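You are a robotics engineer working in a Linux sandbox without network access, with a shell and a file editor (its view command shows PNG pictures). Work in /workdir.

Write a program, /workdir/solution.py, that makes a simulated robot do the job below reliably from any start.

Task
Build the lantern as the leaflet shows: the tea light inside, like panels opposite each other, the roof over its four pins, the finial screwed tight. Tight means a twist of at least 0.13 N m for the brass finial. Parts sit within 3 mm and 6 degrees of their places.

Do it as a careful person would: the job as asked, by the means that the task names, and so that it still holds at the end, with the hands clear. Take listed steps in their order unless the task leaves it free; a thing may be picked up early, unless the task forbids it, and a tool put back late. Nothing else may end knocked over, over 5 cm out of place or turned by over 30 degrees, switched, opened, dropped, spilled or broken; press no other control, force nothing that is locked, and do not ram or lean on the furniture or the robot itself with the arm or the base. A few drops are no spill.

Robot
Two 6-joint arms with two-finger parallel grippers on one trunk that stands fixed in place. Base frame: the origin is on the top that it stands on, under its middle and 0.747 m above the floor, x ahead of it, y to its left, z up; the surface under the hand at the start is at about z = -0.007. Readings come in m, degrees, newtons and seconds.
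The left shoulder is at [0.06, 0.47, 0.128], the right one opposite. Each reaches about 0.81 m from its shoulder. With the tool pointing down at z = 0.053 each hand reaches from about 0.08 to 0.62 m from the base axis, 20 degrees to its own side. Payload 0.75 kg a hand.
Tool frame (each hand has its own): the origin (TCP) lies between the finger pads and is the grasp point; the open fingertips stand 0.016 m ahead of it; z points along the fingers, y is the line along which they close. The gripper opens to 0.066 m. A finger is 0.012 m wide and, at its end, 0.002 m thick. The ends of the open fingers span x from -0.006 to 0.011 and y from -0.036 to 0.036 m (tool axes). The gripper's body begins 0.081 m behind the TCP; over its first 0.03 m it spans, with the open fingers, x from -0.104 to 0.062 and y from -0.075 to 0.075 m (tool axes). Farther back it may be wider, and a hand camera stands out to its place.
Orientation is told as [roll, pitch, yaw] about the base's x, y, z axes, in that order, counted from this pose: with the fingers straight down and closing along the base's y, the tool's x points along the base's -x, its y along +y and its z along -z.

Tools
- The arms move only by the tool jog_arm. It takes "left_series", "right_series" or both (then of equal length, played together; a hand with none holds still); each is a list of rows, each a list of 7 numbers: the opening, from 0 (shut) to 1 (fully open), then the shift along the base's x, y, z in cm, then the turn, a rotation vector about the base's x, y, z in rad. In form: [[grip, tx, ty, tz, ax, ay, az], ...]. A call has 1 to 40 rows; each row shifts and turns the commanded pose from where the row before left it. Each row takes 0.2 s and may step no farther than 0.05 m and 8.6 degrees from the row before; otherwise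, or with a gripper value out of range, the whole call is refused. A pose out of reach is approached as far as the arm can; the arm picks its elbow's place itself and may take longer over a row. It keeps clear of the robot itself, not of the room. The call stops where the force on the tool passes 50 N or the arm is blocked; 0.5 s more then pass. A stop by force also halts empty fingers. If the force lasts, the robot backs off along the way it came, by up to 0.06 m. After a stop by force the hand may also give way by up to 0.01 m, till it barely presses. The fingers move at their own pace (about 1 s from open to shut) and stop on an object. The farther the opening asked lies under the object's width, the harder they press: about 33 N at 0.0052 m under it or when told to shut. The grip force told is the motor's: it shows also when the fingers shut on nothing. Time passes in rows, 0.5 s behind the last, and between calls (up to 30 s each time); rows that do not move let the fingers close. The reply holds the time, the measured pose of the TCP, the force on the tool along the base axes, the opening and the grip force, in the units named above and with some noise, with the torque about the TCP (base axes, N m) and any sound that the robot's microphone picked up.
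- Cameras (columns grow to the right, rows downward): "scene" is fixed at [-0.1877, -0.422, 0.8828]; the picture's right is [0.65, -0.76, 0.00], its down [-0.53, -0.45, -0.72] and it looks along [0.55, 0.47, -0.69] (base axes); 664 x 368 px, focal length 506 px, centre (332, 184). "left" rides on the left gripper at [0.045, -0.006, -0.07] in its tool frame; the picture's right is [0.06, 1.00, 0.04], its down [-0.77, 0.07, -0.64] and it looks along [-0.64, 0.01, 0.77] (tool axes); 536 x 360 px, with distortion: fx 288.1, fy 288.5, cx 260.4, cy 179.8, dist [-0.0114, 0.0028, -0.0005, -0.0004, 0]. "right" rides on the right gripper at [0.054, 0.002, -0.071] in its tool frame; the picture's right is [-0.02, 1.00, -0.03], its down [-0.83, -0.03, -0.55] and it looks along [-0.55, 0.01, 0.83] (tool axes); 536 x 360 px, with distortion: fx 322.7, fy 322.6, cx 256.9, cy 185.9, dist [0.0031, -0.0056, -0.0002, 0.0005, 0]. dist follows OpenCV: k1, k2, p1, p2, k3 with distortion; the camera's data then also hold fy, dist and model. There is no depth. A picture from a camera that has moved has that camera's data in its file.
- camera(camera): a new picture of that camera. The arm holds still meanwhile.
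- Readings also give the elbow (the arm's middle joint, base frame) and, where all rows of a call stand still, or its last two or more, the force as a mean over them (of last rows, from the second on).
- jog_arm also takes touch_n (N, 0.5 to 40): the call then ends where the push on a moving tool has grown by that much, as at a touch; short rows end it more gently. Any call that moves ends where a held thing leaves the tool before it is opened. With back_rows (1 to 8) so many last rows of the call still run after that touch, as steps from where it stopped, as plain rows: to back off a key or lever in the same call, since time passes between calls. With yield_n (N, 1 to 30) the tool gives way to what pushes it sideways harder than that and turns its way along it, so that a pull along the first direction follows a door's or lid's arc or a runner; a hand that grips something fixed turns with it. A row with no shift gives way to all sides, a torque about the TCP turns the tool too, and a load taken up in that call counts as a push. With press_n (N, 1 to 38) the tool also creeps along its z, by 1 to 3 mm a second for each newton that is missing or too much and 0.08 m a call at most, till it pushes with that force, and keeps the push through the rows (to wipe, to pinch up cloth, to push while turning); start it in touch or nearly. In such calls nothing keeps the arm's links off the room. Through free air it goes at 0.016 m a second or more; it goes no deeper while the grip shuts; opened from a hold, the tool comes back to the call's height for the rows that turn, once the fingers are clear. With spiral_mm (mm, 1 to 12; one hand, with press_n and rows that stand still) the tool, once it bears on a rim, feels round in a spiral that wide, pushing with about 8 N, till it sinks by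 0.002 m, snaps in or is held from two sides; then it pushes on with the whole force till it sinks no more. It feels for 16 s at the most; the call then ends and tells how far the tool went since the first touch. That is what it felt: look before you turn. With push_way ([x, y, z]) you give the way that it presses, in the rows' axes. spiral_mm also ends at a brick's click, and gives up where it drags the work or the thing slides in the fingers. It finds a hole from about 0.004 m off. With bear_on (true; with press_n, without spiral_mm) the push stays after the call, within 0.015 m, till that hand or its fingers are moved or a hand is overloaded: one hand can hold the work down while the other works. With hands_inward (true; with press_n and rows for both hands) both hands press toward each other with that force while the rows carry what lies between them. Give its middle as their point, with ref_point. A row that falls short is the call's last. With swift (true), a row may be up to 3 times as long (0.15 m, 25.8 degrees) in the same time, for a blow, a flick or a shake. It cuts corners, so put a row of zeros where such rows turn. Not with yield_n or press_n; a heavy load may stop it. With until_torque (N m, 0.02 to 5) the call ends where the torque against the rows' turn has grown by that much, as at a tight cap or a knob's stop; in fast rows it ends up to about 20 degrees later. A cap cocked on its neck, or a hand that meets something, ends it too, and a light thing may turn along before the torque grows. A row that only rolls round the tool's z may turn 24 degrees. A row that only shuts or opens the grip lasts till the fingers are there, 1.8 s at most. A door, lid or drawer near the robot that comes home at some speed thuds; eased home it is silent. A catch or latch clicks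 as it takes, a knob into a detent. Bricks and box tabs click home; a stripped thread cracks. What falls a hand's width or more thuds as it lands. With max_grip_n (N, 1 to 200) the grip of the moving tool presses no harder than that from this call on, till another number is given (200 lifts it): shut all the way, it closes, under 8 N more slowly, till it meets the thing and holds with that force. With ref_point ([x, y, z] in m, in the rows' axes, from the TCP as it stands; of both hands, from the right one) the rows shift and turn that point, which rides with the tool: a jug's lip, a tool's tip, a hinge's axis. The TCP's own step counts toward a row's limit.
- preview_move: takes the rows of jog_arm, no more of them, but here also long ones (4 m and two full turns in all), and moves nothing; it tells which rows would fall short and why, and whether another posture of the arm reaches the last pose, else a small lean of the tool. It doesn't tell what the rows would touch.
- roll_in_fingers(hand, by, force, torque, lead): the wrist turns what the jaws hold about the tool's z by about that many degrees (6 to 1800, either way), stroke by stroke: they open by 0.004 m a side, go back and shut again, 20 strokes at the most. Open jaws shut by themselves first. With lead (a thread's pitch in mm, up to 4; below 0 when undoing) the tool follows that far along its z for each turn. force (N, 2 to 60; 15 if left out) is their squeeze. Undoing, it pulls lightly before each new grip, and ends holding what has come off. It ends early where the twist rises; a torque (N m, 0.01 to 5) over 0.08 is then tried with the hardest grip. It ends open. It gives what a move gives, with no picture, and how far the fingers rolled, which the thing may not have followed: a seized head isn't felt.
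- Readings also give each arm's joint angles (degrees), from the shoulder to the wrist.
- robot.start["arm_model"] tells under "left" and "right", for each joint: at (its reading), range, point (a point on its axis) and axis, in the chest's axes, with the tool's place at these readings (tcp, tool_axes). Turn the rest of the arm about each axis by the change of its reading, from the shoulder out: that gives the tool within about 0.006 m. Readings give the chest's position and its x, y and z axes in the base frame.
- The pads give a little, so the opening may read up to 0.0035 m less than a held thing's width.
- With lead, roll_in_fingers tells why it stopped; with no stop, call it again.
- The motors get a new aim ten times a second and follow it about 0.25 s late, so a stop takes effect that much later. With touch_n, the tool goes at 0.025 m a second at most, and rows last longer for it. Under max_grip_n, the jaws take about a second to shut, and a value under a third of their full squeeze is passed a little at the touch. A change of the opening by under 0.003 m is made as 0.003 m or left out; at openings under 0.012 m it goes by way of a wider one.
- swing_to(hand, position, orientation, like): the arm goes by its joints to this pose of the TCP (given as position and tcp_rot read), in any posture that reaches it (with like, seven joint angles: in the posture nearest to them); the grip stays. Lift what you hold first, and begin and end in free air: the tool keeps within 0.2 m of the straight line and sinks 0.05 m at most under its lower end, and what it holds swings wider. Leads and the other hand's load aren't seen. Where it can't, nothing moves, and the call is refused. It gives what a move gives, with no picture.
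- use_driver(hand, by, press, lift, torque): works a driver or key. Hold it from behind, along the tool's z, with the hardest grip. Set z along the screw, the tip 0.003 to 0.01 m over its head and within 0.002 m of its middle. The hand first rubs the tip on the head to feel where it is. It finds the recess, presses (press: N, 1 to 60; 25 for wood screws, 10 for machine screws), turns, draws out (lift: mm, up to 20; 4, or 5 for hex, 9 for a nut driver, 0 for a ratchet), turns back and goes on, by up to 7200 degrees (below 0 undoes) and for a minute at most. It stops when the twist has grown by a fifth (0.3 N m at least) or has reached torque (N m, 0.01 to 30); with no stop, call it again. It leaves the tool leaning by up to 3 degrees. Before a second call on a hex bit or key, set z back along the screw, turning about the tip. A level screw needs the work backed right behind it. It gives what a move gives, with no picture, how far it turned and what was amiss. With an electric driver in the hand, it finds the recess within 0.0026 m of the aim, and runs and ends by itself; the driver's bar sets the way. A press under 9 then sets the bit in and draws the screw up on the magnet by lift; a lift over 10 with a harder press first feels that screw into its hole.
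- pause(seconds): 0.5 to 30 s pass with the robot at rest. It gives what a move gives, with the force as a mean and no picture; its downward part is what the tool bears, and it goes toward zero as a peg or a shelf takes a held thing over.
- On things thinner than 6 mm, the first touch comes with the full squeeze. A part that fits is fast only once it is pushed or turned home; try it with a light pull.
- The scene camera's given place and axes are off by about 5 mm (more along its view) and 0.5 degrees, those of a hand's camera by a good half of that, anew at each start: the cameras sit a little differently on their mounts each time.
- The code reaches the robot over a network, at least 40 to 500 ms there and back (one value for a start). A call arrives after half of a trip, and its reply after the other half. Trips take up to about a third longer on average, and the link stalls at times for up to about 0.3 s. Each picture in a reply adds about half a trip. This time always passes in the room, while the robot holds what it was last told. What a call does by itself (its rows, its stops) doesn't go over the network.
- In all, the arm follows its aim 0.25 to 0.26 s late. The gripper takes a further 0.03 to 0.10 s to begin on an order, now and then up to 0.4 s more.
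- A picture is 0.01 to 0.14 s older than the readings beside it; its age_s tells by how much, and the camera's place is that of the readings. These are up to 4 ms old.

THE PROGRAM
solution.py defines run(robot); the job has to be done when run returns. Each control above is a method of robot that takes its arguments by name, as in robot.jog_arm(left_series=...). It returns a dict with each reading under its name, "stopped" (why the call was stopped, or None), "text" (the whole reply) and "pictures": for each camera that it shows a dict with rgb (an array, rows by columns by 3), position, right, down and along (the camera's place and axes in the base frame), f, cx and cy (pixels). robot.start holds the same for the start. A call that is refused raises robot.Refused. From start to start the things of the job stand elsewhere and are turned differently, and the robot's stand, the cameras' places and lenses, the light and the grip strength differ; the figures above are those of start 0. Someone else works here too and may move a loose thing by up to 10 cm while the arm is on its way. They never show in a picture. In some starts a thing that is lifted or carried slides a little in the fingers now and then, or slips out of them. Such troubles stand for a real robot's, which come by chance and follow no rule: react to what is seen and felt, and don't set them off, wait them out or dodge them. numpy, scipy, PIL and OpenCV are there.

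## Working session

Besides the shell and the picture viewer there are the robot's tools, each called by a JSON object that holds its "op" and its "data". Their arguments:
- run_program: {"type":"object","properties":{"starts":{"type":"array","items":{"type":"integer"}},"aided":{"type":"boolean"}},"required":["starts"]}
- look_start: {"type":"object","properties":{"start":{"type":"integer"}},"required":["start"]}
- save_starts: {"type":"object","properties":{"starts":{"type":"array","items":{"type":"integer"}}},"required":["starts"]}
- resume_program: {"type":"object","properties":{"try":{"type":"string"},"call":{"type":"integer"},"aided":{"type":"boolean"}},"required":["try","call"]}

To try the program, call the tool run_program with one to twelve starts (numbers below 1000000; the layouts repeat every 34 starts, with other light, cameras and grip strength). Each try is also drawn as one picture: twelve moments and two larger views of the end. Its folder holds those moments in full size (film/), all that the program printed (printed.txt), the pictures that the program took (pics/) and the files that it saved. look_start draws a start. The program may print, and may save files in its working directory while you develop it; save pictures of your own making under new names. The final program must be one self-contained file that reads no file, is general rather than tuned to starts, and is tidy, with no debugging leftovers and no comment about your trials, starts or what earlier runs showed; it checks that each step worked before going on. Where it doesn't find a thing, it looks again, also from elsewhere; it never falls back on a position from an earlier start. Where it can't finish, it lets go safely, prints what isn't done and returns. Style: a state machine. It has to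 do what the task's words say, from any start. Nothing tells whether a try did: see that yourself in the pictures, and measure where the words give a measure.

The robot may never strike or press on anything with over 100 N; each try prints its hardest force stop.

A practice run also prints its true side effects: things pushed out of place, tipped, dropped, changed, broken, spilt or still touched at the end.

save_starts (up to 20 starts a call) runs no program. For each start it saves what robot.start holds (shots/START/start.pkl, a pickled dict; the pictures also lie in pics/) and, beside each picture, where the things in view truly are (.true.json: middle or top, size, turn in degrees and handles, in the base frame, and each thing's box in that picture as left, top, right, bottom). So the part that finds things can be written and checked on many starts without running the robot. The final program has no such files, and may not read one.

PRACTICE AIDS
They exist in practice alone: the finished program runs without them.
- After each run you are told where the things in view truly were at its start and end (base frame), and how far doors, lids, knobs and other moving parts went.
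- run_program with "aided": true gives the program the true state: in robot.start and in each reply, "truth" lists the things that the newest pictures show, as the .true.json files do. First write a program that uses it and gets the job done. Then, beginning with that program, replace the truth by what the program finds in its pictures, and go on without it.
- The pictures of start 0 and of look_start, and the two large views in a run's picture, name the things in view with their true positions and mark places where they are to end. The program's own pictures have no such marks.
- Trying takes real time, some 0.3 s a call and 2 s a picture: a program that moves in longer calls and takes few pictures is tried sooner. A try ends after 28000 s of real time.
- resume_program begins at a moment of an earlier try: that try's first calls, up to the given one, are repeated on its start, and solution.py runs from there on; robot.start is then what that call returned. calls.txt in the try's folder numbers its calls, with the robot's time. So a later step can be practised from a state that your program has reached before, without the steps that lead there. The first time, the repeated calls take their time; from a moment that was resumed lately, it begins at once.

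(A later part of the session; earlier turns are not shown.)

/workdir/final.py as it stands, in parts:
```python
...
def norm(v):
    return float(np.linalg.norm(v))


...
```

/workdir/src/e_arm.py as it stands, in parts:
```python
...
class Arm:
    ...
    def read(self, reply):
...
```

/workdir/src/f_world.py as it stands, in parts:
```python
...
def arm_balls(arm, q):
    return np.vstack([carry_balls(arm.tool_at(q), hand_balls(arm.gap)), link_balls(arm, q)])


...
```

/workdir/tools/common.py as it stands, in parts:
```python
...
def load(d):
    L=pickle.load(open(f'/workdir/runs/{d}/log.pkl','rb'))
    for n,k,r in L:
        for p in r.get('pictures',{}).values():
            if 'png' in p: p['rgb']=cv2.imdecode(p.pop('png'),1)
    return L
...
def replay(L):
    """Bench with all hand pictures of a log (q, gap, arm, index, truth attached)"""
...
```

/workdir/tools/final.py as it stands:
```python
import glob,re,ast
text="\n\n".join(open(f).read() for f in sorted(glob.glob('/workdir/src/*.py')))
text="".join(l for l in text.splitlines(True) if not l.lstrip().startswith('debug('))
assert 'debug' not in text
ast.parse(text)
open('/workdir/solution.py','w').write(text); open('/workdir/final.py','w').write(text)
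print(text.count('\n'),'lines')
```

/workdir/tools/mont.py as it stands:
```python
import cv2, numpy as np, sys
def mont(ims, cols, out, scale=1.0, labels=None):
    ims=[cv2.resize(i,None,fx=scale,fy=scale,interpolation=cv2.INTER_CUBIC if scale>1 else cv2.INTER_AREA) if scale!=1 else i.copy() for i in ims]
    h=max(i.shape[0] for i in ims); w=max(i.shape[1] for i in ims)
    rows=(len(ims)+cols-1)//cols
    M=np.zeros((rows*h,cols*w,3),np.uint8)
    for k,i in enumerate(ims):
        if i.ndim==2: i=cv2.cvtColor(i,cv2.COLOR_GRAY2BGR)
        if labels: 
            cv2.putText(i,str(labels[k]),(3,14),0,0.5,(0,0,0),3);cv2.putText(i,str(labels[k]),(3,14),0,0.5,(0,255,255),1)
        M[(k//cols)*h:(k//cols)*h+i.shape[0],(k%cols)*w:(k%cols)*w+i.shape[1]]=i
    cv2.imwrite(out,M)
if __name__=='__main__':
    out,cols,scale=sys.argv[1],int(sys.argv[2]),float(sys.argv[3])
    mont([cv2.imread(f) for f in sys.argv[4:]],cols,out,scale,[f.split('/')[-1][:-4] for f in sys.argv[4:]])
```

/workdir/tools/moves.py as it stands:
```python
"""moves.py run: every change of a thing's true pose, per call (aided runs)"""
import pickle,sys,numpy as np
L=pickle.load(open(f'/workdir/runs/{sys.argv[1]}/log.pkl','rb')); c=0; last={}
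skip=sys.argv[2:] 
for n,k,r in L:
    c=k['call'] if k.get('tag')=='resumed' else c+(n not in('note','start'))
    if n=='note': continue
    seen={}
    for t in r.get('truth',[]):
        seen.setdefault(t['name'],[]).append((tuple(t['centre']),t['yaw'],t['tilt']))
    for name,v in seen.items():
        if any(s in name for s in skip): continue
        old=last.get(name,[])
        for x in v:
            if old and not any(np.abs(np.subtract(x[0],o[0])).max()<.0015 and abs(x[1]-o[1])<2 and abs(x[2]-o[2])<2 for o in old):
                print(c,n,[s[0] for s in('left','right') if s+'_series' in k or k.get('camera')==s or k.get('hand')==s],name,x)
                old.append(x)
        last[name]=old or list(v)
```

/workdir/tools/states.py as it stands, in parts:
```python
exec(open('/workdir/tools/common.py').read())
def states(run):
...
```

{"op": "run_program", "data": {"starts": [360,327,329,330,331,332,333,334,335,336,338,339], "aided": true}}

```text
start 360: the program ran to its end; ended at 1511 s after 839 calls; force stops 0; side effects: none; picture: runs/042_start360/film.png
truly, at the start (base frame, m): battery tea light middle [0.329, -0.177, 0.027], turned -30.0 degrees; fir panel middle [0.445, 0.328, 0.057], turned 91.0 degrees; fir panel middle [0.447, 0.196, 0.057], turned 91.0 degrees; star panel middle [0.336, 0.33, 0.057], turned 91.0 degrees; star panel middle [0.32, 0.193, 0.057], turned 91.0 degrees; lantern roof middle [0.47, -0.297, 0.03], turned -10.0 degrees; brass finial middle [0.287, 0.049, 0.022], turned -67.0 degrees; lantern frame middle [0.377, 0.022, 0.071], turned -89.0 degrees; lantern board middle [0.377, 0.022, 0.01], turned -89.0 degrees; lantern leaflet middle [0.64, 0.009, 0.133], turned -89.0 degrees; beeswax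 candle middle [0.473, -0.448, 0.051], turned -97.0 degrees
truly, at the end (base frame, m): battery tea light middle [0.377, 0.022, 0.043], turned -8.0 degrees; fir panel middle [0.33, 0.021, 0.073], turned 91.0 degrees; fir panel middle [0.425, 0.022, 0.073], turned 91.0 degrees; star panel middle [0.378, 0.069, 0.073], turned 1.0 degrees; star panel middle [0.378, -0.025, 0.073], turned 1.0 degrees; lantern roof middle [0.378, 0.022, 0.144], turned 90.0 degrees; brass finial middle [0.378, 0.022, 0.174], turned -60.0 degrees; brass candle cup middle [0.295, -0.511, 0.023], turned -87.0 degrees; brass candle cup middle [0.364, -0.507, 0.023], turned -87.0 degrees; beeswax candle middle [0.473, -0.448, 0.051], turned -97.0 degrees; beeswax candle middle [0.474, -0.499, 0.051], turned -99.0 degrees; brass candle cup middle [0.337, -0.643, 0.023], turned -63.0 degrees; brass candle cup middle [0.411, -0.607, 0.023], turned -132.0 degrees; beeswax candle middle [0.521, -0.524, 0.051], turned -81.0 degrees; beeswax candle middle [0.477, -0.601, 0.051], turned -68.0 degrees
put_down: the left arm was stopped: stopped in row 20 (left hand): the held thing left the tool; the commanded pose is now the measured one
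screw: the fingers missed the finial
The lantern is built.

start 327: the program ran to its end; ended at 1474 s after 836 calls; force stops 0; side effects: none; picture: runs/042_start327/film.png
truly, at the start (base frame, m): battery tea light middle [0.3, -0.131, 0.023], turned -104.0 degrees; fir panel middle [0.452, 0.291, 0.053], turned 87.0 degrees; fir panel middle [0.425, 0.177, 0.053], turned 93.0 degrees; star panel middle [0.327, 0.297, 0.053], turned 87.0 degrees; star panel middle [0.321, 0.167, 0.053], turned 87.0 degrees; lantern roof middle [0.286, -0.274, 0.026], turned 80.0 degrees; brass finial middle [0.265, -0.045, 0.018], turned -40.0 degrees; lantern frame middle [0.366, -0.004, 0.066], turned -93.0 degrees; lantern board middle [0.366, -0.004, 0.006], turned -93.0 degrees; lantern leaflet middle [0.636, -0.008, 0.129], turned -95.0 degrees
truly, at the end (base frame, m): battery tea light middle [0.368, -0.002, 0.038], turned -47.0 degrees; fir panel middle [0.322, 0.0, 0.068], turned -93.0 degrees; fir panel middle [0.414, -0.005, 0.068], turned 87.0 degrees; star panel middle [0.371, 0.044, 0.068], turned -3.0 degrees; star panel middle [0.366, -0.049, 0.068], turned -3.0 degrees; lantern roof middle [0.368, -0.002, 0.138], turned -3.0 degrees; brass finial middle [0.368, -0.002, 0.167], turned 165.0 degrees; beeswax candle middle [0.371, -0.482, 0.051], turned -126.0 degrees; brass candle cup middle [0.239, -0.477, 0.022], turned -120.0 degrees; beeswax candle middle [0.399, -0.526, 0.051], turned -52.0 degrees; brass candle cup middle [0.312, -0.531, 0.022], turned -85.0 degrees; beeswax candle middle [0.375, -0.571, 0.051], turned -106.0 degrees; brass candle cup middle [0.242, -0.58, 0.022], turned -61.0 degrees; beeswax candle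 middle [0.392, -0.626, 0.051], turned -93.0 degrees; brass candle cup middle [0.326, -0.637, 0.022], turned -118.0 degrees
back_off: the finial finds no way in
The lantern is built.

start 329: the program ran to its end; ended at 1387 s after 761 calls; force stops 0; side effects: none; picture: runs/042_start329/film.png
truly, at the start (base frame, m): battery tea light middle [0.286, -0.143, 0.017], turned -132.0 degrees; fir panel middle [0.487, 0.273, 0.046], turned 82.0 degrees; fir panel middle [0.443, 0.152, 0.046], turned 82.0 degrees; star panel middle [0.349, 0.285, 0.046], turned 83.0 degrees; star panel middle [0.348, 0.151, 0.046], turned 81.0 degrees; lantern roof middle [0.396, -0.325, 0.02], turned 99.0 degrees; brass finial middle [0.232, -0.138, 0.012], turned -83.0 degrees; lantern frame middle [0.366, -0.011, 0.059], turned -97.0 degrees; lantern board middle [0.366, -0.011, 0.001], turned -97.0 degrees; beeswax candle middle [0.396, -0.471, 0.045], turned -98.0 degrees; lantern leaflet middle [0.64, -0.029, 0.124], turned -95.0 degrees; beeswax candle middle [0.335, -0.51, 0.045], turned -74.0 degrees; brass candle cup middle [0.265, -0.542, 0.017], turned -88.0 degrees; beeswax candle middle [0.316, -0.567, 0.045], turned -99.0 degrees
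truly, at the end (base frame, m): star panel middle [0.373, 0.034, 0.061], turned -7.0 degrees; star panel middle [0.361, -0.056, 0.061], turned -8.0 degrees; lantern roof middle [0.367, -0.011, 0.129], turned 82.0 degrees; brass finial middle [0.367, -0.011, 0.158], turned 163.0 degrees; beeswax candle middle [0.335, -0.51, 0.045], turned -74.0 degrees; beeswax candle middle [0.396, -0.471, 0.045], turned -98.0 degrees; beeswax candle middle [0.316, -0.567, 0.045], turned -99.0 degrees; brass candle cup middle [0.265, -0.542, 0.017], turned -88.0 degrees; brass candle cup middle [0.187, -0.552, 0.017], turned -120.0 degrees; beeswax candle middle [0.335, -0.627, 0.045], turned -109.0 degrees; brass candle cup middle [0.247, -0.643, 0.017], turned -121.0 degrees; brass candle cup middle [0.165, -0.621, 0.017], turned -95.0 degrees
truly, parts that move: door lever turns from 0 (shut) to 40 (open) degrees: -0 at the start, -0 to -0 on the way, -0 at the end
The lantern is built.

start 330: the program ran to its end; ended at 1585 s after 775 calls; force stops 0; side effects: none; picture: runs/042_start330/film.png
truly, at the start (base frame, m): battery tea light middle [0.296, -0.082, 0.026], turned 105.0 degrees; fir panel middle [0.377, 0.369, 0.056], turned 96.0 degrees; fir panel middle [0.368, 0.227, 0.056], turned 88.0 degrees; star panel middle [0.228, 0.353, 0.056], turned 83.0 degrees; star panel middle [0.266, 0.225, 0.056], turned 96.0 degrees; lantern roof middle [0.396, -0.22, 0.029], turned 104.0 degrees; brass finial middle [0.235, 0.039, 0.021], turned 81.0 degrees; lantern frame middle [0.338, 0.062, 0.069], turned -84.0 degrees; lantern board middle [0.338, 0.062, 0.009], turned -84.0 degrees; lantern leaflet middle [0.611, 0.065, 0.132], turned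 -84.0 degrees
truly, at the end (base frame, m): fir panel middle [0.291, 0.057, 0.071], turned 96.0 degrees; star panel middle [0.332, 0.108, 0.071], turned -174.0 degrees; star panel middle [0.343, 0.016, 0.071], turned 6.0 degrees; lantern roof middle [0.338, 0.062, 0.141], turned -84.0 degrees; brass finial middle [0.338, 0.062, 0.171], turned 29.0 degrees; brass candle cup middle [0.276, -0.439, 0.025], turned -105.0 degrees; beeswax candle middle [0.348, -0.43, 0.017], turned -50.0 degrees; brass candle cup middle [0.336, -0.483, 0.025], turned -77.0 degrees; beeswax candle middle [0.385, -0.491, 0.017], turned -51.0 degrees; brass candle cup middle [0.376, -0.541, 0.025], turned -80.0 degrees; brass candle cup middle [0.298, -0.603, 0.024], turned -86.0 degrees; beeswax candle middle [0.421, -0.535, 0.017], turned -40.0 degrees; beeswax candle middle [0.422, -0.57, 0.017], turned -62.0 degrees; lantern frame middle [0.338, 0.062, 0.069], turned -84.0 degrees; advent ring middle [0.42, -0.737, 0.023], turned -82.0 degrees; lantern board middle [0.339, 0.062, 0.009], turned -84.0 degrees
sink: the fir sticks
inspect: the finial is not where it was
The lantern is built.

start 331: the program ran to its end; ended at 1497 s after 778 calls; force stops 0; side effects: none; picture: runs/042_start331/film.png
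truly, at the start (base frame, m): battery tea light middle [0.327, -0.158, 0.018], turned -176.0 degrees; fir panel middle [0.441, 0.267, 0.048], turned 100.0 degrees; fir panel middle [0.409, 0.149, 0.048], turned 96.0 degrees; star panel middle [0.291, 0.264, 0.048], turned 95.0 degrees; star panel middle [0.302, 0.132, 0.048], turned 95.0 degrees; lantern roof middle [0.478, -0.316, 0.021], turned -171.0 degrees; brass finial middle [0.323, -0.384, 0.013], turned -14.0 degrees; lantern frame middle [0.371, -0.035, 0.061], turned -85.0 degrees; lantern board middle [0.371, -0.035, 0.001], turned -85.0 degrees; brass candle cup middle [0.413, -0.49, 0.015], turned 96.0 degrees; lantern leaflet middle [0.637, -0.014, 0.123], turned -86.0 degrees; brass candle cup middle [0.423, -0.542, 0.016], turned -82.0 degrees; beeswax candle middle [0.396, -0.563, 0.009], turned -106.0 degrees; beeswax candle middle [0.189, -0.558, 0.0], turned 94.0 degrees
truly, at the end (base frame, m): fir panel middle [0.326, -0.036, 0.064], turned 94.0 degrees; star panel middle [0.369, 0.015, 0.064], turned -176.0 degrees; star panel middle [0.377, -0.08, 0.064], turned 4.0 degrees; lantern roof middle [0.373, -0.033, 0.135], turned -86.0 degrees; brass finial middle [0.373, -0.033, 0.165], turned 147.0 degrees; brass candle cup middle [0.413, -0.49, 0.015], turned 96.0 degrees; beeswax candle middle [0.189, -0.558, 0.0], turned 94.0 degrees; brass candle cup middle [0.423, -0.542, 0.016], turned -82.0 degrees; beeswax candle middle [0.396, -0.563, 0.009], turned -106.0 degrees; beeswax candle middle [0.433, -0.618, 0.009], turned 84.0 degrees; brass candle cup middle [0.445, -0.654, 0.014], turned 75.0 degrees; beeswax candle middle [0.453, -0.679, 0.009], turned -58.0 degrees
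The lantern is built.

start 332: the program ran to its end; ended at 1611 s after 886 calls; force stops 0; side effects: none; picture: runs/042_start332/film.png
truly, at the start (base frame, m): battery tea light middle [0.359, -0.294, 0.02], turned -161.0 degrees; fir panel middle [0.393, 0.334, 0.051], turned 99.0 degrees; fir panel middle [0.415, 0.19, 0.051], turned 93.0 degrees; star panel middle [0.268, 0.298, 0.051], turned 105.0 degrees; star panel middle [0.303, 0.179, 0.051], turned 97.0 degrees; lantern roof middle [0.509, -0.298, 0.023], turned -67.0 degrees; brass finial middle [0.331, -0.149, 0.015], turned -108.0 degrees; lantern frame middle [0.377, 0.012, 0.065], turned -83.0 degrees; lantern board middle [0.377, 0.012, 0.003], turned -83.0 degrees; lantern leaflet middle [0.644, 0.071, 0.126], turned -83.0 degrees; beeswax candle middle [0.485, -0.429, 0.047], turned -108.0 degrees; brass candle cup middle [0.331, -0.476, 0.018], turned -36.0 degrees; beeswax candle middle [0.544, -0.437, 0.047], turned -101.0 degrees
truly, at the end (base frame, m): battery tea light middle [0.378, 0.011, 0.036], turned -91.0 degrees; fir panel middle [0.331, 0.007, 0.067], turned 96.0 degrees; fir panel middle [0.426, 0.017, 0.067], turned 96.0 degrees; star panel middle [0.384, -0.036, 0.067], turned 6.0 degrees; lantern roof middle [0.379, 0.012, 0.139], turned 95.0 degrees; brass finial middle [0.379, 0.012, 0.17], turned 10.0 degrees; brass candle cup middle [0.331, -0.476, 0.018], turned -36.0 degrees; beeswax candle middle [0.485, -0.429, 0.047], turned -108.0 degrees; brass candle cup middle [0.434, -0.524, 0.018], turned -101.0 degrees; brass candle cup middle [0.333, -0.641, 0.018], turned -43.0 degrees; beeswax candle middle [0.544, -0.437, 0.047],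 turned -101.0 degrees; beeswax candle middle [0.55, -0.499, 0.047], turned -51.0 degrees; brass candle cup middle [0.471, -0.623, 0.018], turned -94.0 degrees; beeswax candle middle [0.532, -0.593, 0.047], turned -95.0 degrees
inspect: the tea light is not where it was
The lantern is built.

start 333: the program ran to its end; ended at 1540 s after 657 calls; force stops 0; side effects: none; picture: runs/042_start333/film.png
truly, at the start (base frame, m): battery tea light middle [0.331, -0.223, 0.018], turned 150.0 degrees; fir panel middle [0.284, 0.346, 0.047], turned -85.0 degrees; fir panel middle [0.394, 0.224, 0.047], turned 94.0 degrees; star panel middle [0.294, 0.222, 0.047], turned -85.0 degrees; star panel middle [0.391, 0.338, 0.047], turned 98.0 degrees; lantern roof middle [0.45, -0.179, 0.021], turned 160.0 degrees; brass finial middle [0.267, -0.014, 0.014], turned 79.0 degrees; lantern frame middle [0.359, 0.064, 0.06], turned -85.0 degrees; lantern board middle [0.359, 0.064, 0.002], turned -85.0 degrees; lantern leaflet middle [0.619, 0.14, 0.125], turned -85.0 degrees; beeswax candle middle [0.44, -0.398, 0.045], turned -70.0 degrees
truly, at the end (base frame, m): fir panel middle [0.315, 0.057, 0.062], turned -86.0 degrees; star panel middle [0.356, 0.105, 0.062], turned -176.0 degrees; lantern roof middle [0.359, 0.061, 0.129], turned -86.0 degrees; brass finial middle [0.359, 0.061, 0.157], turned -130.0 degrees; brass candle cup middle [0.268, -0.485, 0.018], turned -81.0 degrees; brass candle cup middle [0.335, -0.472, 0.019], turned -80.0 degrees; beeswax candle middle [0.44, -0.399, 0.045], turned -70.0 degrees; beeswax candle middle [0.448, -0.45, 0.045], turned -69.0 degrees; brass candle cup middle [0.286, -0.57, 0.018], turned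 -81.0 degrees; brass candle cup middle [0.356, -0.556, 0.019], turned -81.0 degrees; beeswax candle middle [0.456, -0.502, 0.045], turned -69.0 degrees; beeswax candle middle [0.464, -0.554, 0.045], turned -92.0 degrees; advent ring middle [0.422, -0.736, 0.017], turned -82.0 degrees; advent board middle [0.413, -0.74, 0.006], turned -81.0 degrees; lantern frame middle [0.359, 0.061, 0.06], turned -86.0 degrees
The lantern is built.

start 334: the program ran to its end; ended at 1555 s after 704 calls; force stops 0; side effects: none; picture: runs/042_start334/film.png
truly, at the start (base frame, m): battery tea light middle [0.275, -0.045, 0.024], turned -166.0 degrees; fir panel middle [0.423, 0.38, 0.054], turned 102.0 degrees; fir panel middle [0.386, 0.266, 0.054], turned 80.0 degrees; star panel middle [0.259, 0.384, 0.054], turned 93.0 degrees; star panel middle [0.281, 0.262, 0.054], turned 90.0 degrees; lantern roof middle [0.436, -0.216, 0.027], turned -67.0 degrees; brass finial middle [0.15, -0.016, 0.011], turned 135.0 degrees; lantern frame middle [0.334, 0.097, 0.066], turned -90.0 degrees; lantern board middle [0.334, 0.097, 0.008], turned -90.0 degrees; lantern leaflet middle [0.598, 0.147, 0.131], turned -90.0 degrees; beeswax candle middle [0.368, -0.362, 0.053], turned -128.0 degrees; brass candle cup middle [0.208, -0.388, 0.023], turned -108.0 degrees
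truly, at the end (base frame, m): fir panel middle [0.289, 0.098, 0.069], turned 90.0 degrees; star panel middle [0.334, 0.052, 0.069], turned 0.0 degrees; lantern roof middle [0.334, 0.097, 0.137], turned 89.0 degrees; brass finial middle [0.334, 0.097, 0.166], turned -156.0 degrees; beeswax candle middle [0.368, -0.362, 0.053], turned -128.0 degrees; beeswax candle middle [0.388, -0.417, 0.053], turned -82.0 degrees; beeswax candle middle [0.369, -0.49, 0.053], turned -63.0 degrees; brass candle cup middle [0.288, -0.469, 0.023], turned -64.0 degrees; brass candle cup middle [0.208, -0.388, 0.023], turned -108.0 degrees; brass candle cup middle [0.311, -0.549, 0.023], turned -35.0 degrees; brass candle cup middle [0.221, -0.564, 0.023], turned -63.0 degrees; beeswax candle middle [0.464, -0.49, 0.053], turned -49.0 degrees; advent ring middle [0.339, -0.698, 0.021], turned -90.0 degrees; advent board middle [0.339, -0.699, 0.012], turned -90.0 degrees; lantern frame middle [0.334, 0.097, 0.066], turned -90.0 degrees; lantern board middle [0.334, 0.097, 0.008], turned -90.0 degrees
The lantern is built.

start 335: the program ran to its end; ended at 1394 s after 660 calls; force stops 0; side effects: none; picture: runs/042_start335/film.png
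truly, at the start (base frame, m): battery tea light middle [0.186, -0.207, 0.019], turned -79.0 degrees; fir panel middle [0.35, 0.267, 0.048], turned 91.0 degrees; fir panel middle [0.343, 0.131, 0.048], turned 92.0 degrees; star panel middle [0.227, 0.264, 0.048], turned 90.0 degrees; star panel middle [0.219, 0.127, 0.048], turned 92.0 degrees; lantern roof middle [0.32, -0.349, 0.022], turned -117.0 degrees; brass finial middle [0.169, -0.052, 0.014], turned -14.0 degrees; lantern frame middle [0.276, -0.038, 0.061], turned -88.0 degrees; lantern board middle [0.276, -0.038, 0.002], turned -88.0 degrees; lantern leaflet middle [0.53, -0.02, 0.125], turned -88.0 degrees; beeswax candle middle [0.376, -0.507, 0.043], turned -99.0 degrees
truly, at the end (base frame, m): battery tea light middle [0.277, -0.04, 0.034], turned -27.0 degrees; fir panel middle [0.231, -0.04, 0.064], turned 91.0 degrees; fir panel middle [0.322, -0.039, 0.064], turned 91.0 degrees; star panel middle [0.275, 0.007, 0.064], turned 1.0 degrees; star panel middle [0.278, -0.085, 0.064], turned 1.0 degrees; lantern roof middle [0.276, -0.039, 0.132], turned -89.0 degrees; brass finial middle [0.276, -0.039, 0.162], turned 99.0 degrees; beeswax candle middle [0.376, -0.507, 0.043], turned -99.0 degrees; beeswax candle middle [0.379, -0.558, 0.043], turned -98.0 degrees; brass candle cup middle [0.269, -0.567, 0.018], turned -87.0 degrees; brass candle cup middle [0.2, -0.571, 0.018], turned -87.0 degrees; beeswax candle middle [0.418, -0.596, 0.043], turned -113.0 degrees; beeswax candle middle [0.382, -0.66, 0.043], turned -67.0 degrees; brass candle cup middle [0.317, -0.659, 0.018], turned -88.0 degrees
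enter: the tea light has swung in the fingers
The lantern is built.

start 336: the program ran to its end; ended at 1585 s after 867 calls; force stops 0; side effects: none; picture: runs/042_start336/film.png
truly, at the start (base frame, m): battery tea light middle [0.293, -0.296, 0.025], turned 155.0 degrees; fir panel middle [0.401, 0.336, 0.056], turned 92.0 degrees; fir panel middle [0.406, 0.201, 0.056], turned 92.0 degrees; star panel middle [0.272, 0.331, 0.056], turned 92.0 degrees; star panel middle [0.276, 0.196, 0.056], turned 92.0 degrees; lantern roof middle [0.382, -0.256, 0.028], turned -76.0 degrees; brass finial middle [0.246, -0.12, 0.02], turned 46.0 degrees; lantern frame middle [0.337, 0.024, 0.069], turned -88.0 degrees; lantern board middle [0.337, 0.024, 0.008], turned -88.0 degrees; lantern leaflet middle [0.602, 0.033, 0.13], turned -88.0 degrees; beeswax candle middle [0.433, -0.446, 0.049], turned -99.0 degrees; beeswax candle middle [0.435, -0.499, 0.049], turned -90.0 degrees; brass candle cup middle [0.332, -0.506, 0.021], turned -87.0 degrees; brass candle cup middle [0.264, -0.509, 0.021], turned -88.0 degrees
truly, at the end (base frame, m): fir panel middle [0.29, 0.022, 0.071], turned 91.0 degrees; star panel middle [0.336, 0.071, 0.071], turned 1.0 degrees; lantern roof middle [0.338, 0.023, 0.143], turned -179.0 degrees; brass finial middle [0.338, 0.023, 0.174], turned 110.0 degrees; brass candle cup middle [0.264, -0.509, 0.021], turned -88.0 degrees; brass candle cup middle [0.332, -0.506, 0.021], turned -87.0 degrees; beeswax candle middle [0.433, -0.446, 0.049], turned -99.0 degrees; beeswax candle middle [0.435, -0.499, 0.049], turned -90.0 degrees; brass candle cup middle [0.267, -0.595, 0.021], turned -88.0 degrees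; beeswax candle middle [0.437, -0.551, 0.049], turned -85.0 degrees; brass candle cup middle [0.338, -0.592, 0.021], turned -88.0 degrees; beeswax candle middle [0.439, -0.604, 0.049], turned -84.0 degrees
The lantern is built.

start 338: the program ran to its end; ended at 1344 s after 682 calls; force stops 0; side effects: none; picture: runs/042_start338/film.png
truly, at the start (base frame, m): battery tea light middle [0.248, -0.179, 0.022], turned 64.0 degrees; fir panel middle [0.378, 0.273, 0.051], turned 100.0 degrees; fir panel middle [0.365, 0.16, 0.051], turned 92.0 degrees; star panel middle [0.222, 0.283, 0.051], turned 85.0 degrees; star panel middle [0.244, 0.155, 0.051], turned 92.0 degrees; lantern roof middle [0.341, -0.278, 0.025], turned -179.0 degrees; brass finial middle [0.202, -0.048, 0.018], turned 27.0 degrees; lantern frame middle [0.302, -0.006, 0.064], turned -88.0 degrees; lantern board middle [0.302, -0.006, 0.007], turned -88.0 degrees; lantern leaflet middle [0.553, 0.064, 0.129], turned -89.0 degrees; beeswax candle middle [0.405, -0.459, 0.051], turned -96.0 degrees; brass candle cup middle [0.262, -0.464, 0.022], turned -139.0 degrees; brass candle cup middle [0.335, -0.494, 0.022], turned -68.0 degrees
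truly, at the end (base frame, m): battery tea light middle [0.302, -0.007, 0.037], turned 101.0 degrees; fir panel middle [0.257, -0.008, 0.066], turned 92.0 degrees; star panel middle [0.3, 0.039, 0.066], turned 2.0 degrees; star panel middle [0.303, -0.051, 0.066], turned 2.0 degrees; lantern roof middle [0.302, -0.006, 0.133], turned -89.0 degrees; brass finial middle [0.302, -0.006, 0.162], turned 16.0 degrees; brass candle cup middle [0.262, -0.464, 0.022], turned -139.0 degrees; beeswax candle middle [0.405, -0.459, 0.051], turned -96.0 degrees; brass candle cup middle [0.335, -0.494, 0.022], turned -68.0 degrees; beeswax candle middle [0.407, -0.513, 0.051], turned -94.0 degrees; beeswax candle middle [0.41, -0.567, 0.051], turned -101.0 degrees; beeswax candle middle [0.361, -0.613, 0.051], turned -127.0 degrees; brass candle cup middle [0.219, -0.609, 0.022], turned -124.0 degrees; brass candle cup middle [0.305, -0.629, 0.022], turned -82.0 degrees
inspect: the finial is not where it was
The lantern is built.

start 339: the program ran to its end; ended at 1294 s after 651 calls; force stops 0; side effects: none; picture: runs/042_start339/film.png
truly, at the start (base frame, m): battery tea light middle [0.323, -0.174, 0.021], turned 98.0 degrees; fir panel middle [0.277, 0.41, 0.051], turned -83.0 degrees; fir panel middle [0.437, 0.287, 0.051], turned 95.0 degrees; star panel middle [0.292, 0.279, 0.051], turned 97.0 degrees; star panel middle [0.403, 0.424, 0.051], turned -83.0 degrees; lantern roof middle [0.461, -0.176, 0.024], turned 76.0 degrees; brass finial middle [0.272, -0.036, 0.016], turned -117.0 degrees; beeswax candle middle [0.459, -0.42, 0.045], turned -100.0 degrees; brass candle cup middle [0.378, -0.439, 0.019], turned -102.0 degrees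; brass candle cup middle [0.437, -0.511, 0.019], turned -32.0 degrees; brass candle cup middle [0.357, -0.531, 0.019], turned -52.0 degrees; brass candle cup middle [0.319, -0.467, 0.019], turned -58.0 degrees; beeswax candle middle [0.521, -0.493, 0.045], turned -85.0 degrees; beeswax candle middle [0.501, -0.341, 0.045], turned -92.0 degrees; beeswax candle middle [0.536, -0.368, 0.045], turned -113.0 degrees; advent ring middle [0.462, -0.673, 0.017], turned -82.0 degrees
truly, at the end (base frame, m): star panel middle [0.36, 0.162, 0.067], turned 6.0 degrees; lantern roof middle [0.365, 0.115, 0.137], turned -175.0 degrees; brass finial middle [0.365, 0.115, 0.167], turned 139.0 degrees; brass candle cup middle [0.319, -0.467, 0.019], turned -58.0 degrees; brass candle cup middle [0.378, -0.439, 0.019], turned -102.0 degrees; brass candle cup middle [0.357, -0.531, 0.019], turned -52.0 degrees; beeswax candle middle [0.459, -0.42, 0.045], turned -100.0 degrees; brass candle cup middle [0.437, -0.511, 0.019], turned -32.0 degrees; beeswax candle middle [0.501, -0.341, 0.045], turned -92.0 degrees; beeswax candle middle [0.521, -0.493, 0.045], turned -85.0 degrees; beeswax candle middle [0.536, -0.368, 0.045], turned -113.0 degrees; lantern frame middle [0.365, 0.115, 0.064], turned -84.0 degrees; advent ring middle [0.462, -0.673, 0.017], turned -82.0 degrees; lantern board middle [0.365, 0.115, 0.004], turned -83.0 degrees; advent board middle [0.464, -0.675, 0.007], turned -83.0 degrees
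The lantern is built.
```

```bash
cd /workdir; rm -rf old_src_038; cp -r src old_src_042; python3 tools/brief.py 042; python3 tools/judge.py 042; for s in 330 338; do python3 tools/moves.py 042_start$s | grep -i finial | head -8; done
```

```text
327(L21) c835 t1470 pecks fin7  grips 18 -2..6 | put_down:finial@407 !back_off@490:finial finds no way in S16
329(L23) c760 t1382 pecks fir1  grips 18 -4..3 | S8
330(L24) c774 t1581 pecks fir4  grips 10 -2..2 | stuck:fir@212:90 !sink@212:fir sticks !inspect@465:finial is not where it was put_down:finial@522 S0
331(L25) c777 t1491 pecks fir3 sta2  grips 19 -4..1 | S8
332(L26) c885 t1607 pecks tea2 sta1  grips 23 -3..5 | !inspect@93:tea light is not where it was S12
333(L27) c656 t1535 pecks  grips 9 -2..1 | put_down:tea light@109 S0
334(L28) c703 t1551 pecks sta1 fin1  grips 11 -2..1 | slid:fir@214(-4,9,-11d) S0
335(L29) c659 t1388 pecks  grips 9 -2..1 | !enter@119:tea light has swung in fingers put_down:finial@433 S0
336(L30) c866 t1580 pecks tea1  grips 25 -1..3 | slid:star@329(-2,10,-7d) S8
338(L32) c681 t1339 pecks  grips 10 -1..2 | stuck:fir@170:39 !inspect@386:finial is not where it was S0
339(L33) c650 t1290 pecks  grips 9 -2..1 | put_down:tea light@112 slid:fir@179(4,5,7d) slid:roof@396(1,8,-8d) S0
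360(L20) c838 t1506 pecks tea1 fin1  grips 19 -6..2 | put_down:finial@431 !put_down@431:left arm was stopped: stopped in row 20 (left hand): held thing left t S12 !screw@752:fingers missed finial S12
042_start327 frame moved 3 tilt 0 | lig 0/-0/0 fir 1/-1/0 fir 0/-1/0 sta 1/-1/0 sta 1/-1/0 roo 0/1/0 fin 0/0/0
042_start329 frame moved 1 tilt 0 | lig 0/0/0 fir 0/-1/0 fir 0/-1/0 sta 0/-1/0 sta 0/-1/0 roo 0/0/0 fin 0/0/0
042_start330 frame moved 0 tilt 0 | lig 0/-0/0 fir 0/-1/0 fir 1/-1/0 sta 0/-1/0 sta 1/-1/0 roo 0/0/0 fin 0/1/0
042_start331 frame moved 3 tilt 0 | lig 1/0/0 fir 1/0/0 fir 0/0/0 sta 1/0/0 sta 1/0/0 roo 0/1/0 fin 0/1/0
042_start332 frame moved 2 tilt 0 | lig 1/-0/0 fir 1/-1/0 fir 0/-1/0 sta 0/-1/0 sta 0/-1/0 roo 0/-0/0 fin 0/0/0
042_start333 frame moved 3 tilt 0 | lig 1/-0/0 fir 0/-0/0 fir 1/-0/0 sta 1/-0/0 sta 0/-0/0 roo 0/0/0 fin 0/-0/0
042_start334 frame moved 0 tilt 0 | lig 0/0/0 fir 0/0/0 fir 1/0/0 sta 0/0/0 sta 0/0/0 roo 0/1/0 fin 0/1/0
042_start335 frame moved 1 tilt 0 | lig 1/1/0 fir 1/0/0 fir 1/0/0 sta 1/0/0 sta 0/0/0 roo 0/0/0 fin 0/1/0
042_start336 frame moved 1 tilt 0 | lig 1/1/0 fir 0/-1/0 fir 0/-1/0 sta 0/-1/0 sta 1/-1/0 roo 0/0/0 fin 0/1/0
042_start338 frame moved 0 tilt 0 | lig 1/-0/0 fir 1/-0/0 fir 1/-0/0 sta 1/-0/0 sta 1/-0/0 roo 0/-0/0 fin 0/0/0
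042_start339 frame moved 1 tilt 0 | lig 0/0/0 fir 1/0/0 fir 1/0/0 sta 1/0/0 sta 1/0/0 roo 0/1/0 fin 0/1/0
042_start360 frame moved 1 tilt 0 | lig 1/0/0 fir 1/-1/0 fir 1/-1/0 sta 1/-1/0 sta 1/-1/0 roo 0/0/0 fin 0/0/0
115 jog_arm ['l'] brass finial ((0.235, 0.039, 0.021), 0.0, 90)
116 jog_arm ['l'] brass finial ((0.237, 0.038, 0.021), -9.0, 90)
121 jog_arm ['r'] brass finial ((0.237, 0.037, 0.021), 8.0, 92)
122 camera ['r'] brass finial ((0.253, -0.008, 0.018), -51.0, 114)
522 jog_arm ['r'] brass finial ((0.253, -0.009, 0.051), -50.0, 113)
523 jog_arm ['r'] brass finial ((0.37, -0.212, 0.059), 24.0, 89)
524 jog_arm ['r'] brass finial ((0.369, -0.214, 0.031), 24.0, 89)
525 jog_arm ['r'] brass finial ((0.367, -0.213, 0.021), 24.0, 89)
108 jog_arm ['r'] brass finial ((0.203, -0.05, 0.018), -63.0, 90)
389 jog_arm ['r'] brass finial ((0.232, -0.087, 0.018), -124.0, 87)
390 camera ['r'] brass finial ((0.235, -0.094, 0.018), -154.0, 92)
391 jog_arm ['r'] brass finial ((0.244, -0.114, 0.018), 45.0, 90)
446 jog_arm ['r'] brass finial ((0.244, -0.114, 0.054), 45.0, 90)
447 jog_arm ['r'] brass finial ((0.337, -0.063, 0.253), 35.0, 6)
448 jog_arm ['r'] brass finial ((0.302, -0.007, 0.206), 39.0, 0)
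457 jog_arm ['r'] brass finial ((0.303, -0.008, 0.175), 39.0, 0)
```

```bash
cd /workdir && cat > /tmp/f5.py <<'E'
exec(open('/workdir/tools/common.py').read())
L=pickle.load(open('/workdir/runs/042_start330/log.pkl','rb'))
for p in L[0][2]['pictures'].values(): p['rgb']=cv2.imdecode(p.pop('png'),1)
B,_=replay([x for x in L if x[0]!='camera']); c=0; prev={}
for n,k,r in L:
    c+=n not in('note','start')
    if n=='jog_arm':
        for a in B.arms:
            a.read(r)
            if 113<=c<=123 and a.side+'_series' in k:
                d=min((np.linalg.norm(b[:,:3]-[.237,.038,.021],axis=1)-b[:,3]).min() for b in (arm_balls(a,q) for q in np.linspace(prev[a],a.q,15)))
                print(c,a.side,'t %.0f nearest %.0f mm'%(r['time'],d*1000))
            prev[a]=a.q
E
python3 /tmp/f5.py; grep "^pulled\|^above" runs/042_start327/debug.txt | tail -16 | cut -c1-150; grep -B9 -A2 "TROUBLE screw" runs/042_start360/debug.txt | cut -c1-140
```

```text
113 left t 222 nearest 95 mm
114 left t 224 nearest 95 mm
115 left t 226 nearest 95 mm
116 left t 228 nearest 95 mm
117 left t 233 nearest 96 mm
118 right t 234 nearest 480 mm
119 right t 240 nearest 157 mm
121 right t 249 nearest 43 mm
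123 right t 256 nearest 45 mm
above [-0.0 0.2 11.9 -6.0 1.8 3.9]
pulled 0.82 0.43 [-0.2 0.9 8.7] [-0.1 0.3 7.2] [367.0 -2.0 183.0] 173/1 [367.0 -4.0 138.0] -3/0
above [-0.2 0.2 11.5 7.2 -0.7 0.0]
pulled 0.83 0.45 [1.8 1.3 8.9] [0.1 -0.2 5.2] [369.0 -3.0 181.0] 173/2 [367.0 -4.0 138.0] -2/0
above [0.2 0.2 12.2 1.5 -0.9 6.9]
pulled 0.84 0.42 [1.5 1.1 8.6] [0.6 -1.0 5.2] [370.0 -3.0 181.0] 174/0 [367.0 -3.0 138.0] -2/0
above [0.0 -0.4 11.3 2.9 -0.4 6.9]
pulled 0.83 0.44 [0.5 0.1 8.4] [0.0 -0.0 8.1] [368.0 -3.0 184.0] 174/0 [367.0 -3.0 138.0] -2/0
above [0.3 0.4 13.6 6.0 -3.8 3.0]
pulled 0.83 0.49 [0.2 0.3 8.3] [-0.3 -0.5 4.0] [368.0 -3.0 180.0] 173/1 [367.0 -3.0 138.0] -3/0
above [-0.0 0.4 12.3 -18.3 11.6 7.0]
pulled 0.84 0.28 [1.5 1.7 9.6] [0.7 -0.7 5.2] [370.0 -1.0 181.0] 173/1 [367.0 -3.0 138.0] -3/0
above [-0.2 -0.5 11.7 -0.8 1.7 5.5]
pulled 0.82 0.29 [0.9 1.3 9.5] [0.2 0.8 7.6] [369.0 -1.0 184.0] 174/3 [368.0 -2.0 138.0] -2/0
above [-0.2 0.4 12.2 2.5 0.2 2.6]
pulled 0.36 0.82 [-0.4 -0.4 6.4] [-0.9 -1.0 2.8] [367.0 -4.0 176.0] 174/1 [367.0 -4.0 141.0] -2/1
eased [-1.0 0.4 1.0]
grip [-0.4 0.2 1.1] 25.50 0.01 [377.0 22.0 175.0] -137/0 [377.0 22.0 144.0] 91/0
turned 14 [0.6 0.1 1.2] 0.09 False [377.0 22.0 175.0] 111/0 [377.0 22.0 144.0] 92/0
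state wind_back finial call 749 t 1368
anchor 0.81 [266, 198] [-0.3 -0.3 -0.0 -0.1 0.1 5.2]
finial 0.80 237 [0.0 0.1 1.3 0.1 -0.7 4.8]
state screw finial call 752 t 1372
eased [0.4 -0.3 -1.0]
grip [-0.4 0.3 -5.7] 34.70 0.04 [377.0 22.0 174.0] 111/0 [377.0 22.0 144.0] 92/0
TROUBLE screw the fingers missed the finial
state regroup finial call 760 t 1382
state check finial call 764 t 1386
```

```bash
cd /workdir && python3 tools/final.py && python3 -c "import solution" && grep -n -i "debug\|truth\|open(\|pickle\|trial\|earlier\|aided\|TODO" solution.py; grep -n "#" solution.py; grep -n "print(" solution.py; python3 -c "
import random
random.seed(5); L=[l for l in range(34) if l!=8]; random.shuffle(L); print([l+34*random.randrange(60,25000) for l in L])"
```

```text
2255 lines
24:# ---------------------------------------------------------------- geometry
96:# -------------------------------------------------------------- kinematics
187:# ---------------------------------------------------------------- pictures
286:# ------------------------------------------------------------------ shapes
430:# ------------------------------------------------------------ edge fitting
625:# ------------------------------------------------------------------- parts
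626:# Measures in mm, for a frame that is 116 mm wide; all parts are scaled with the frame.
716:# The ways in which a part can rest: its pose on the ground, what shows at which height, the turns to try.
728:# ----------------------------------------------------------------- fingers
787:# -------------------------------------------------------------------- arms
1126:# ------------------------------------------------------------------ search
1172:# ------------------------------------------------------------------- world
1367:# ------------------------------------------------------------------- sight
1600:# ---------------------------------------------------------------- planning
1605:# A grip: the part's width in it, the opening before it, the spots where the pads go (all in mm), the hand's axes.
1607:# A part's grips, of which the first can seat it; their force; the part's symmetry in degrees;
1608:# the heights in mm over its seat at which it first meets the lantern and at which it is well clear.
1752:# --------------------------------------------------------------------- job
1777:                print(f"{state.__name__}: {trouble}")
2241:                print(f"finish: {trouble}")
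2245:        print("Not done: " + "; ".join(undone) + "." if undone else "The lantern is built.")
[690476, 689959, 497642, 143194, 149376, 4025, 7958, 235410, 242091, 186821, 187529, 324336, 351480, 223627, 602792, 757244, 699158, 230192, 204411, 771465, 221375, 429007, 334907, 26059, 404430, 464303, 186953, 164380, 295963, 74628, 371782, 337779, 673965]
```

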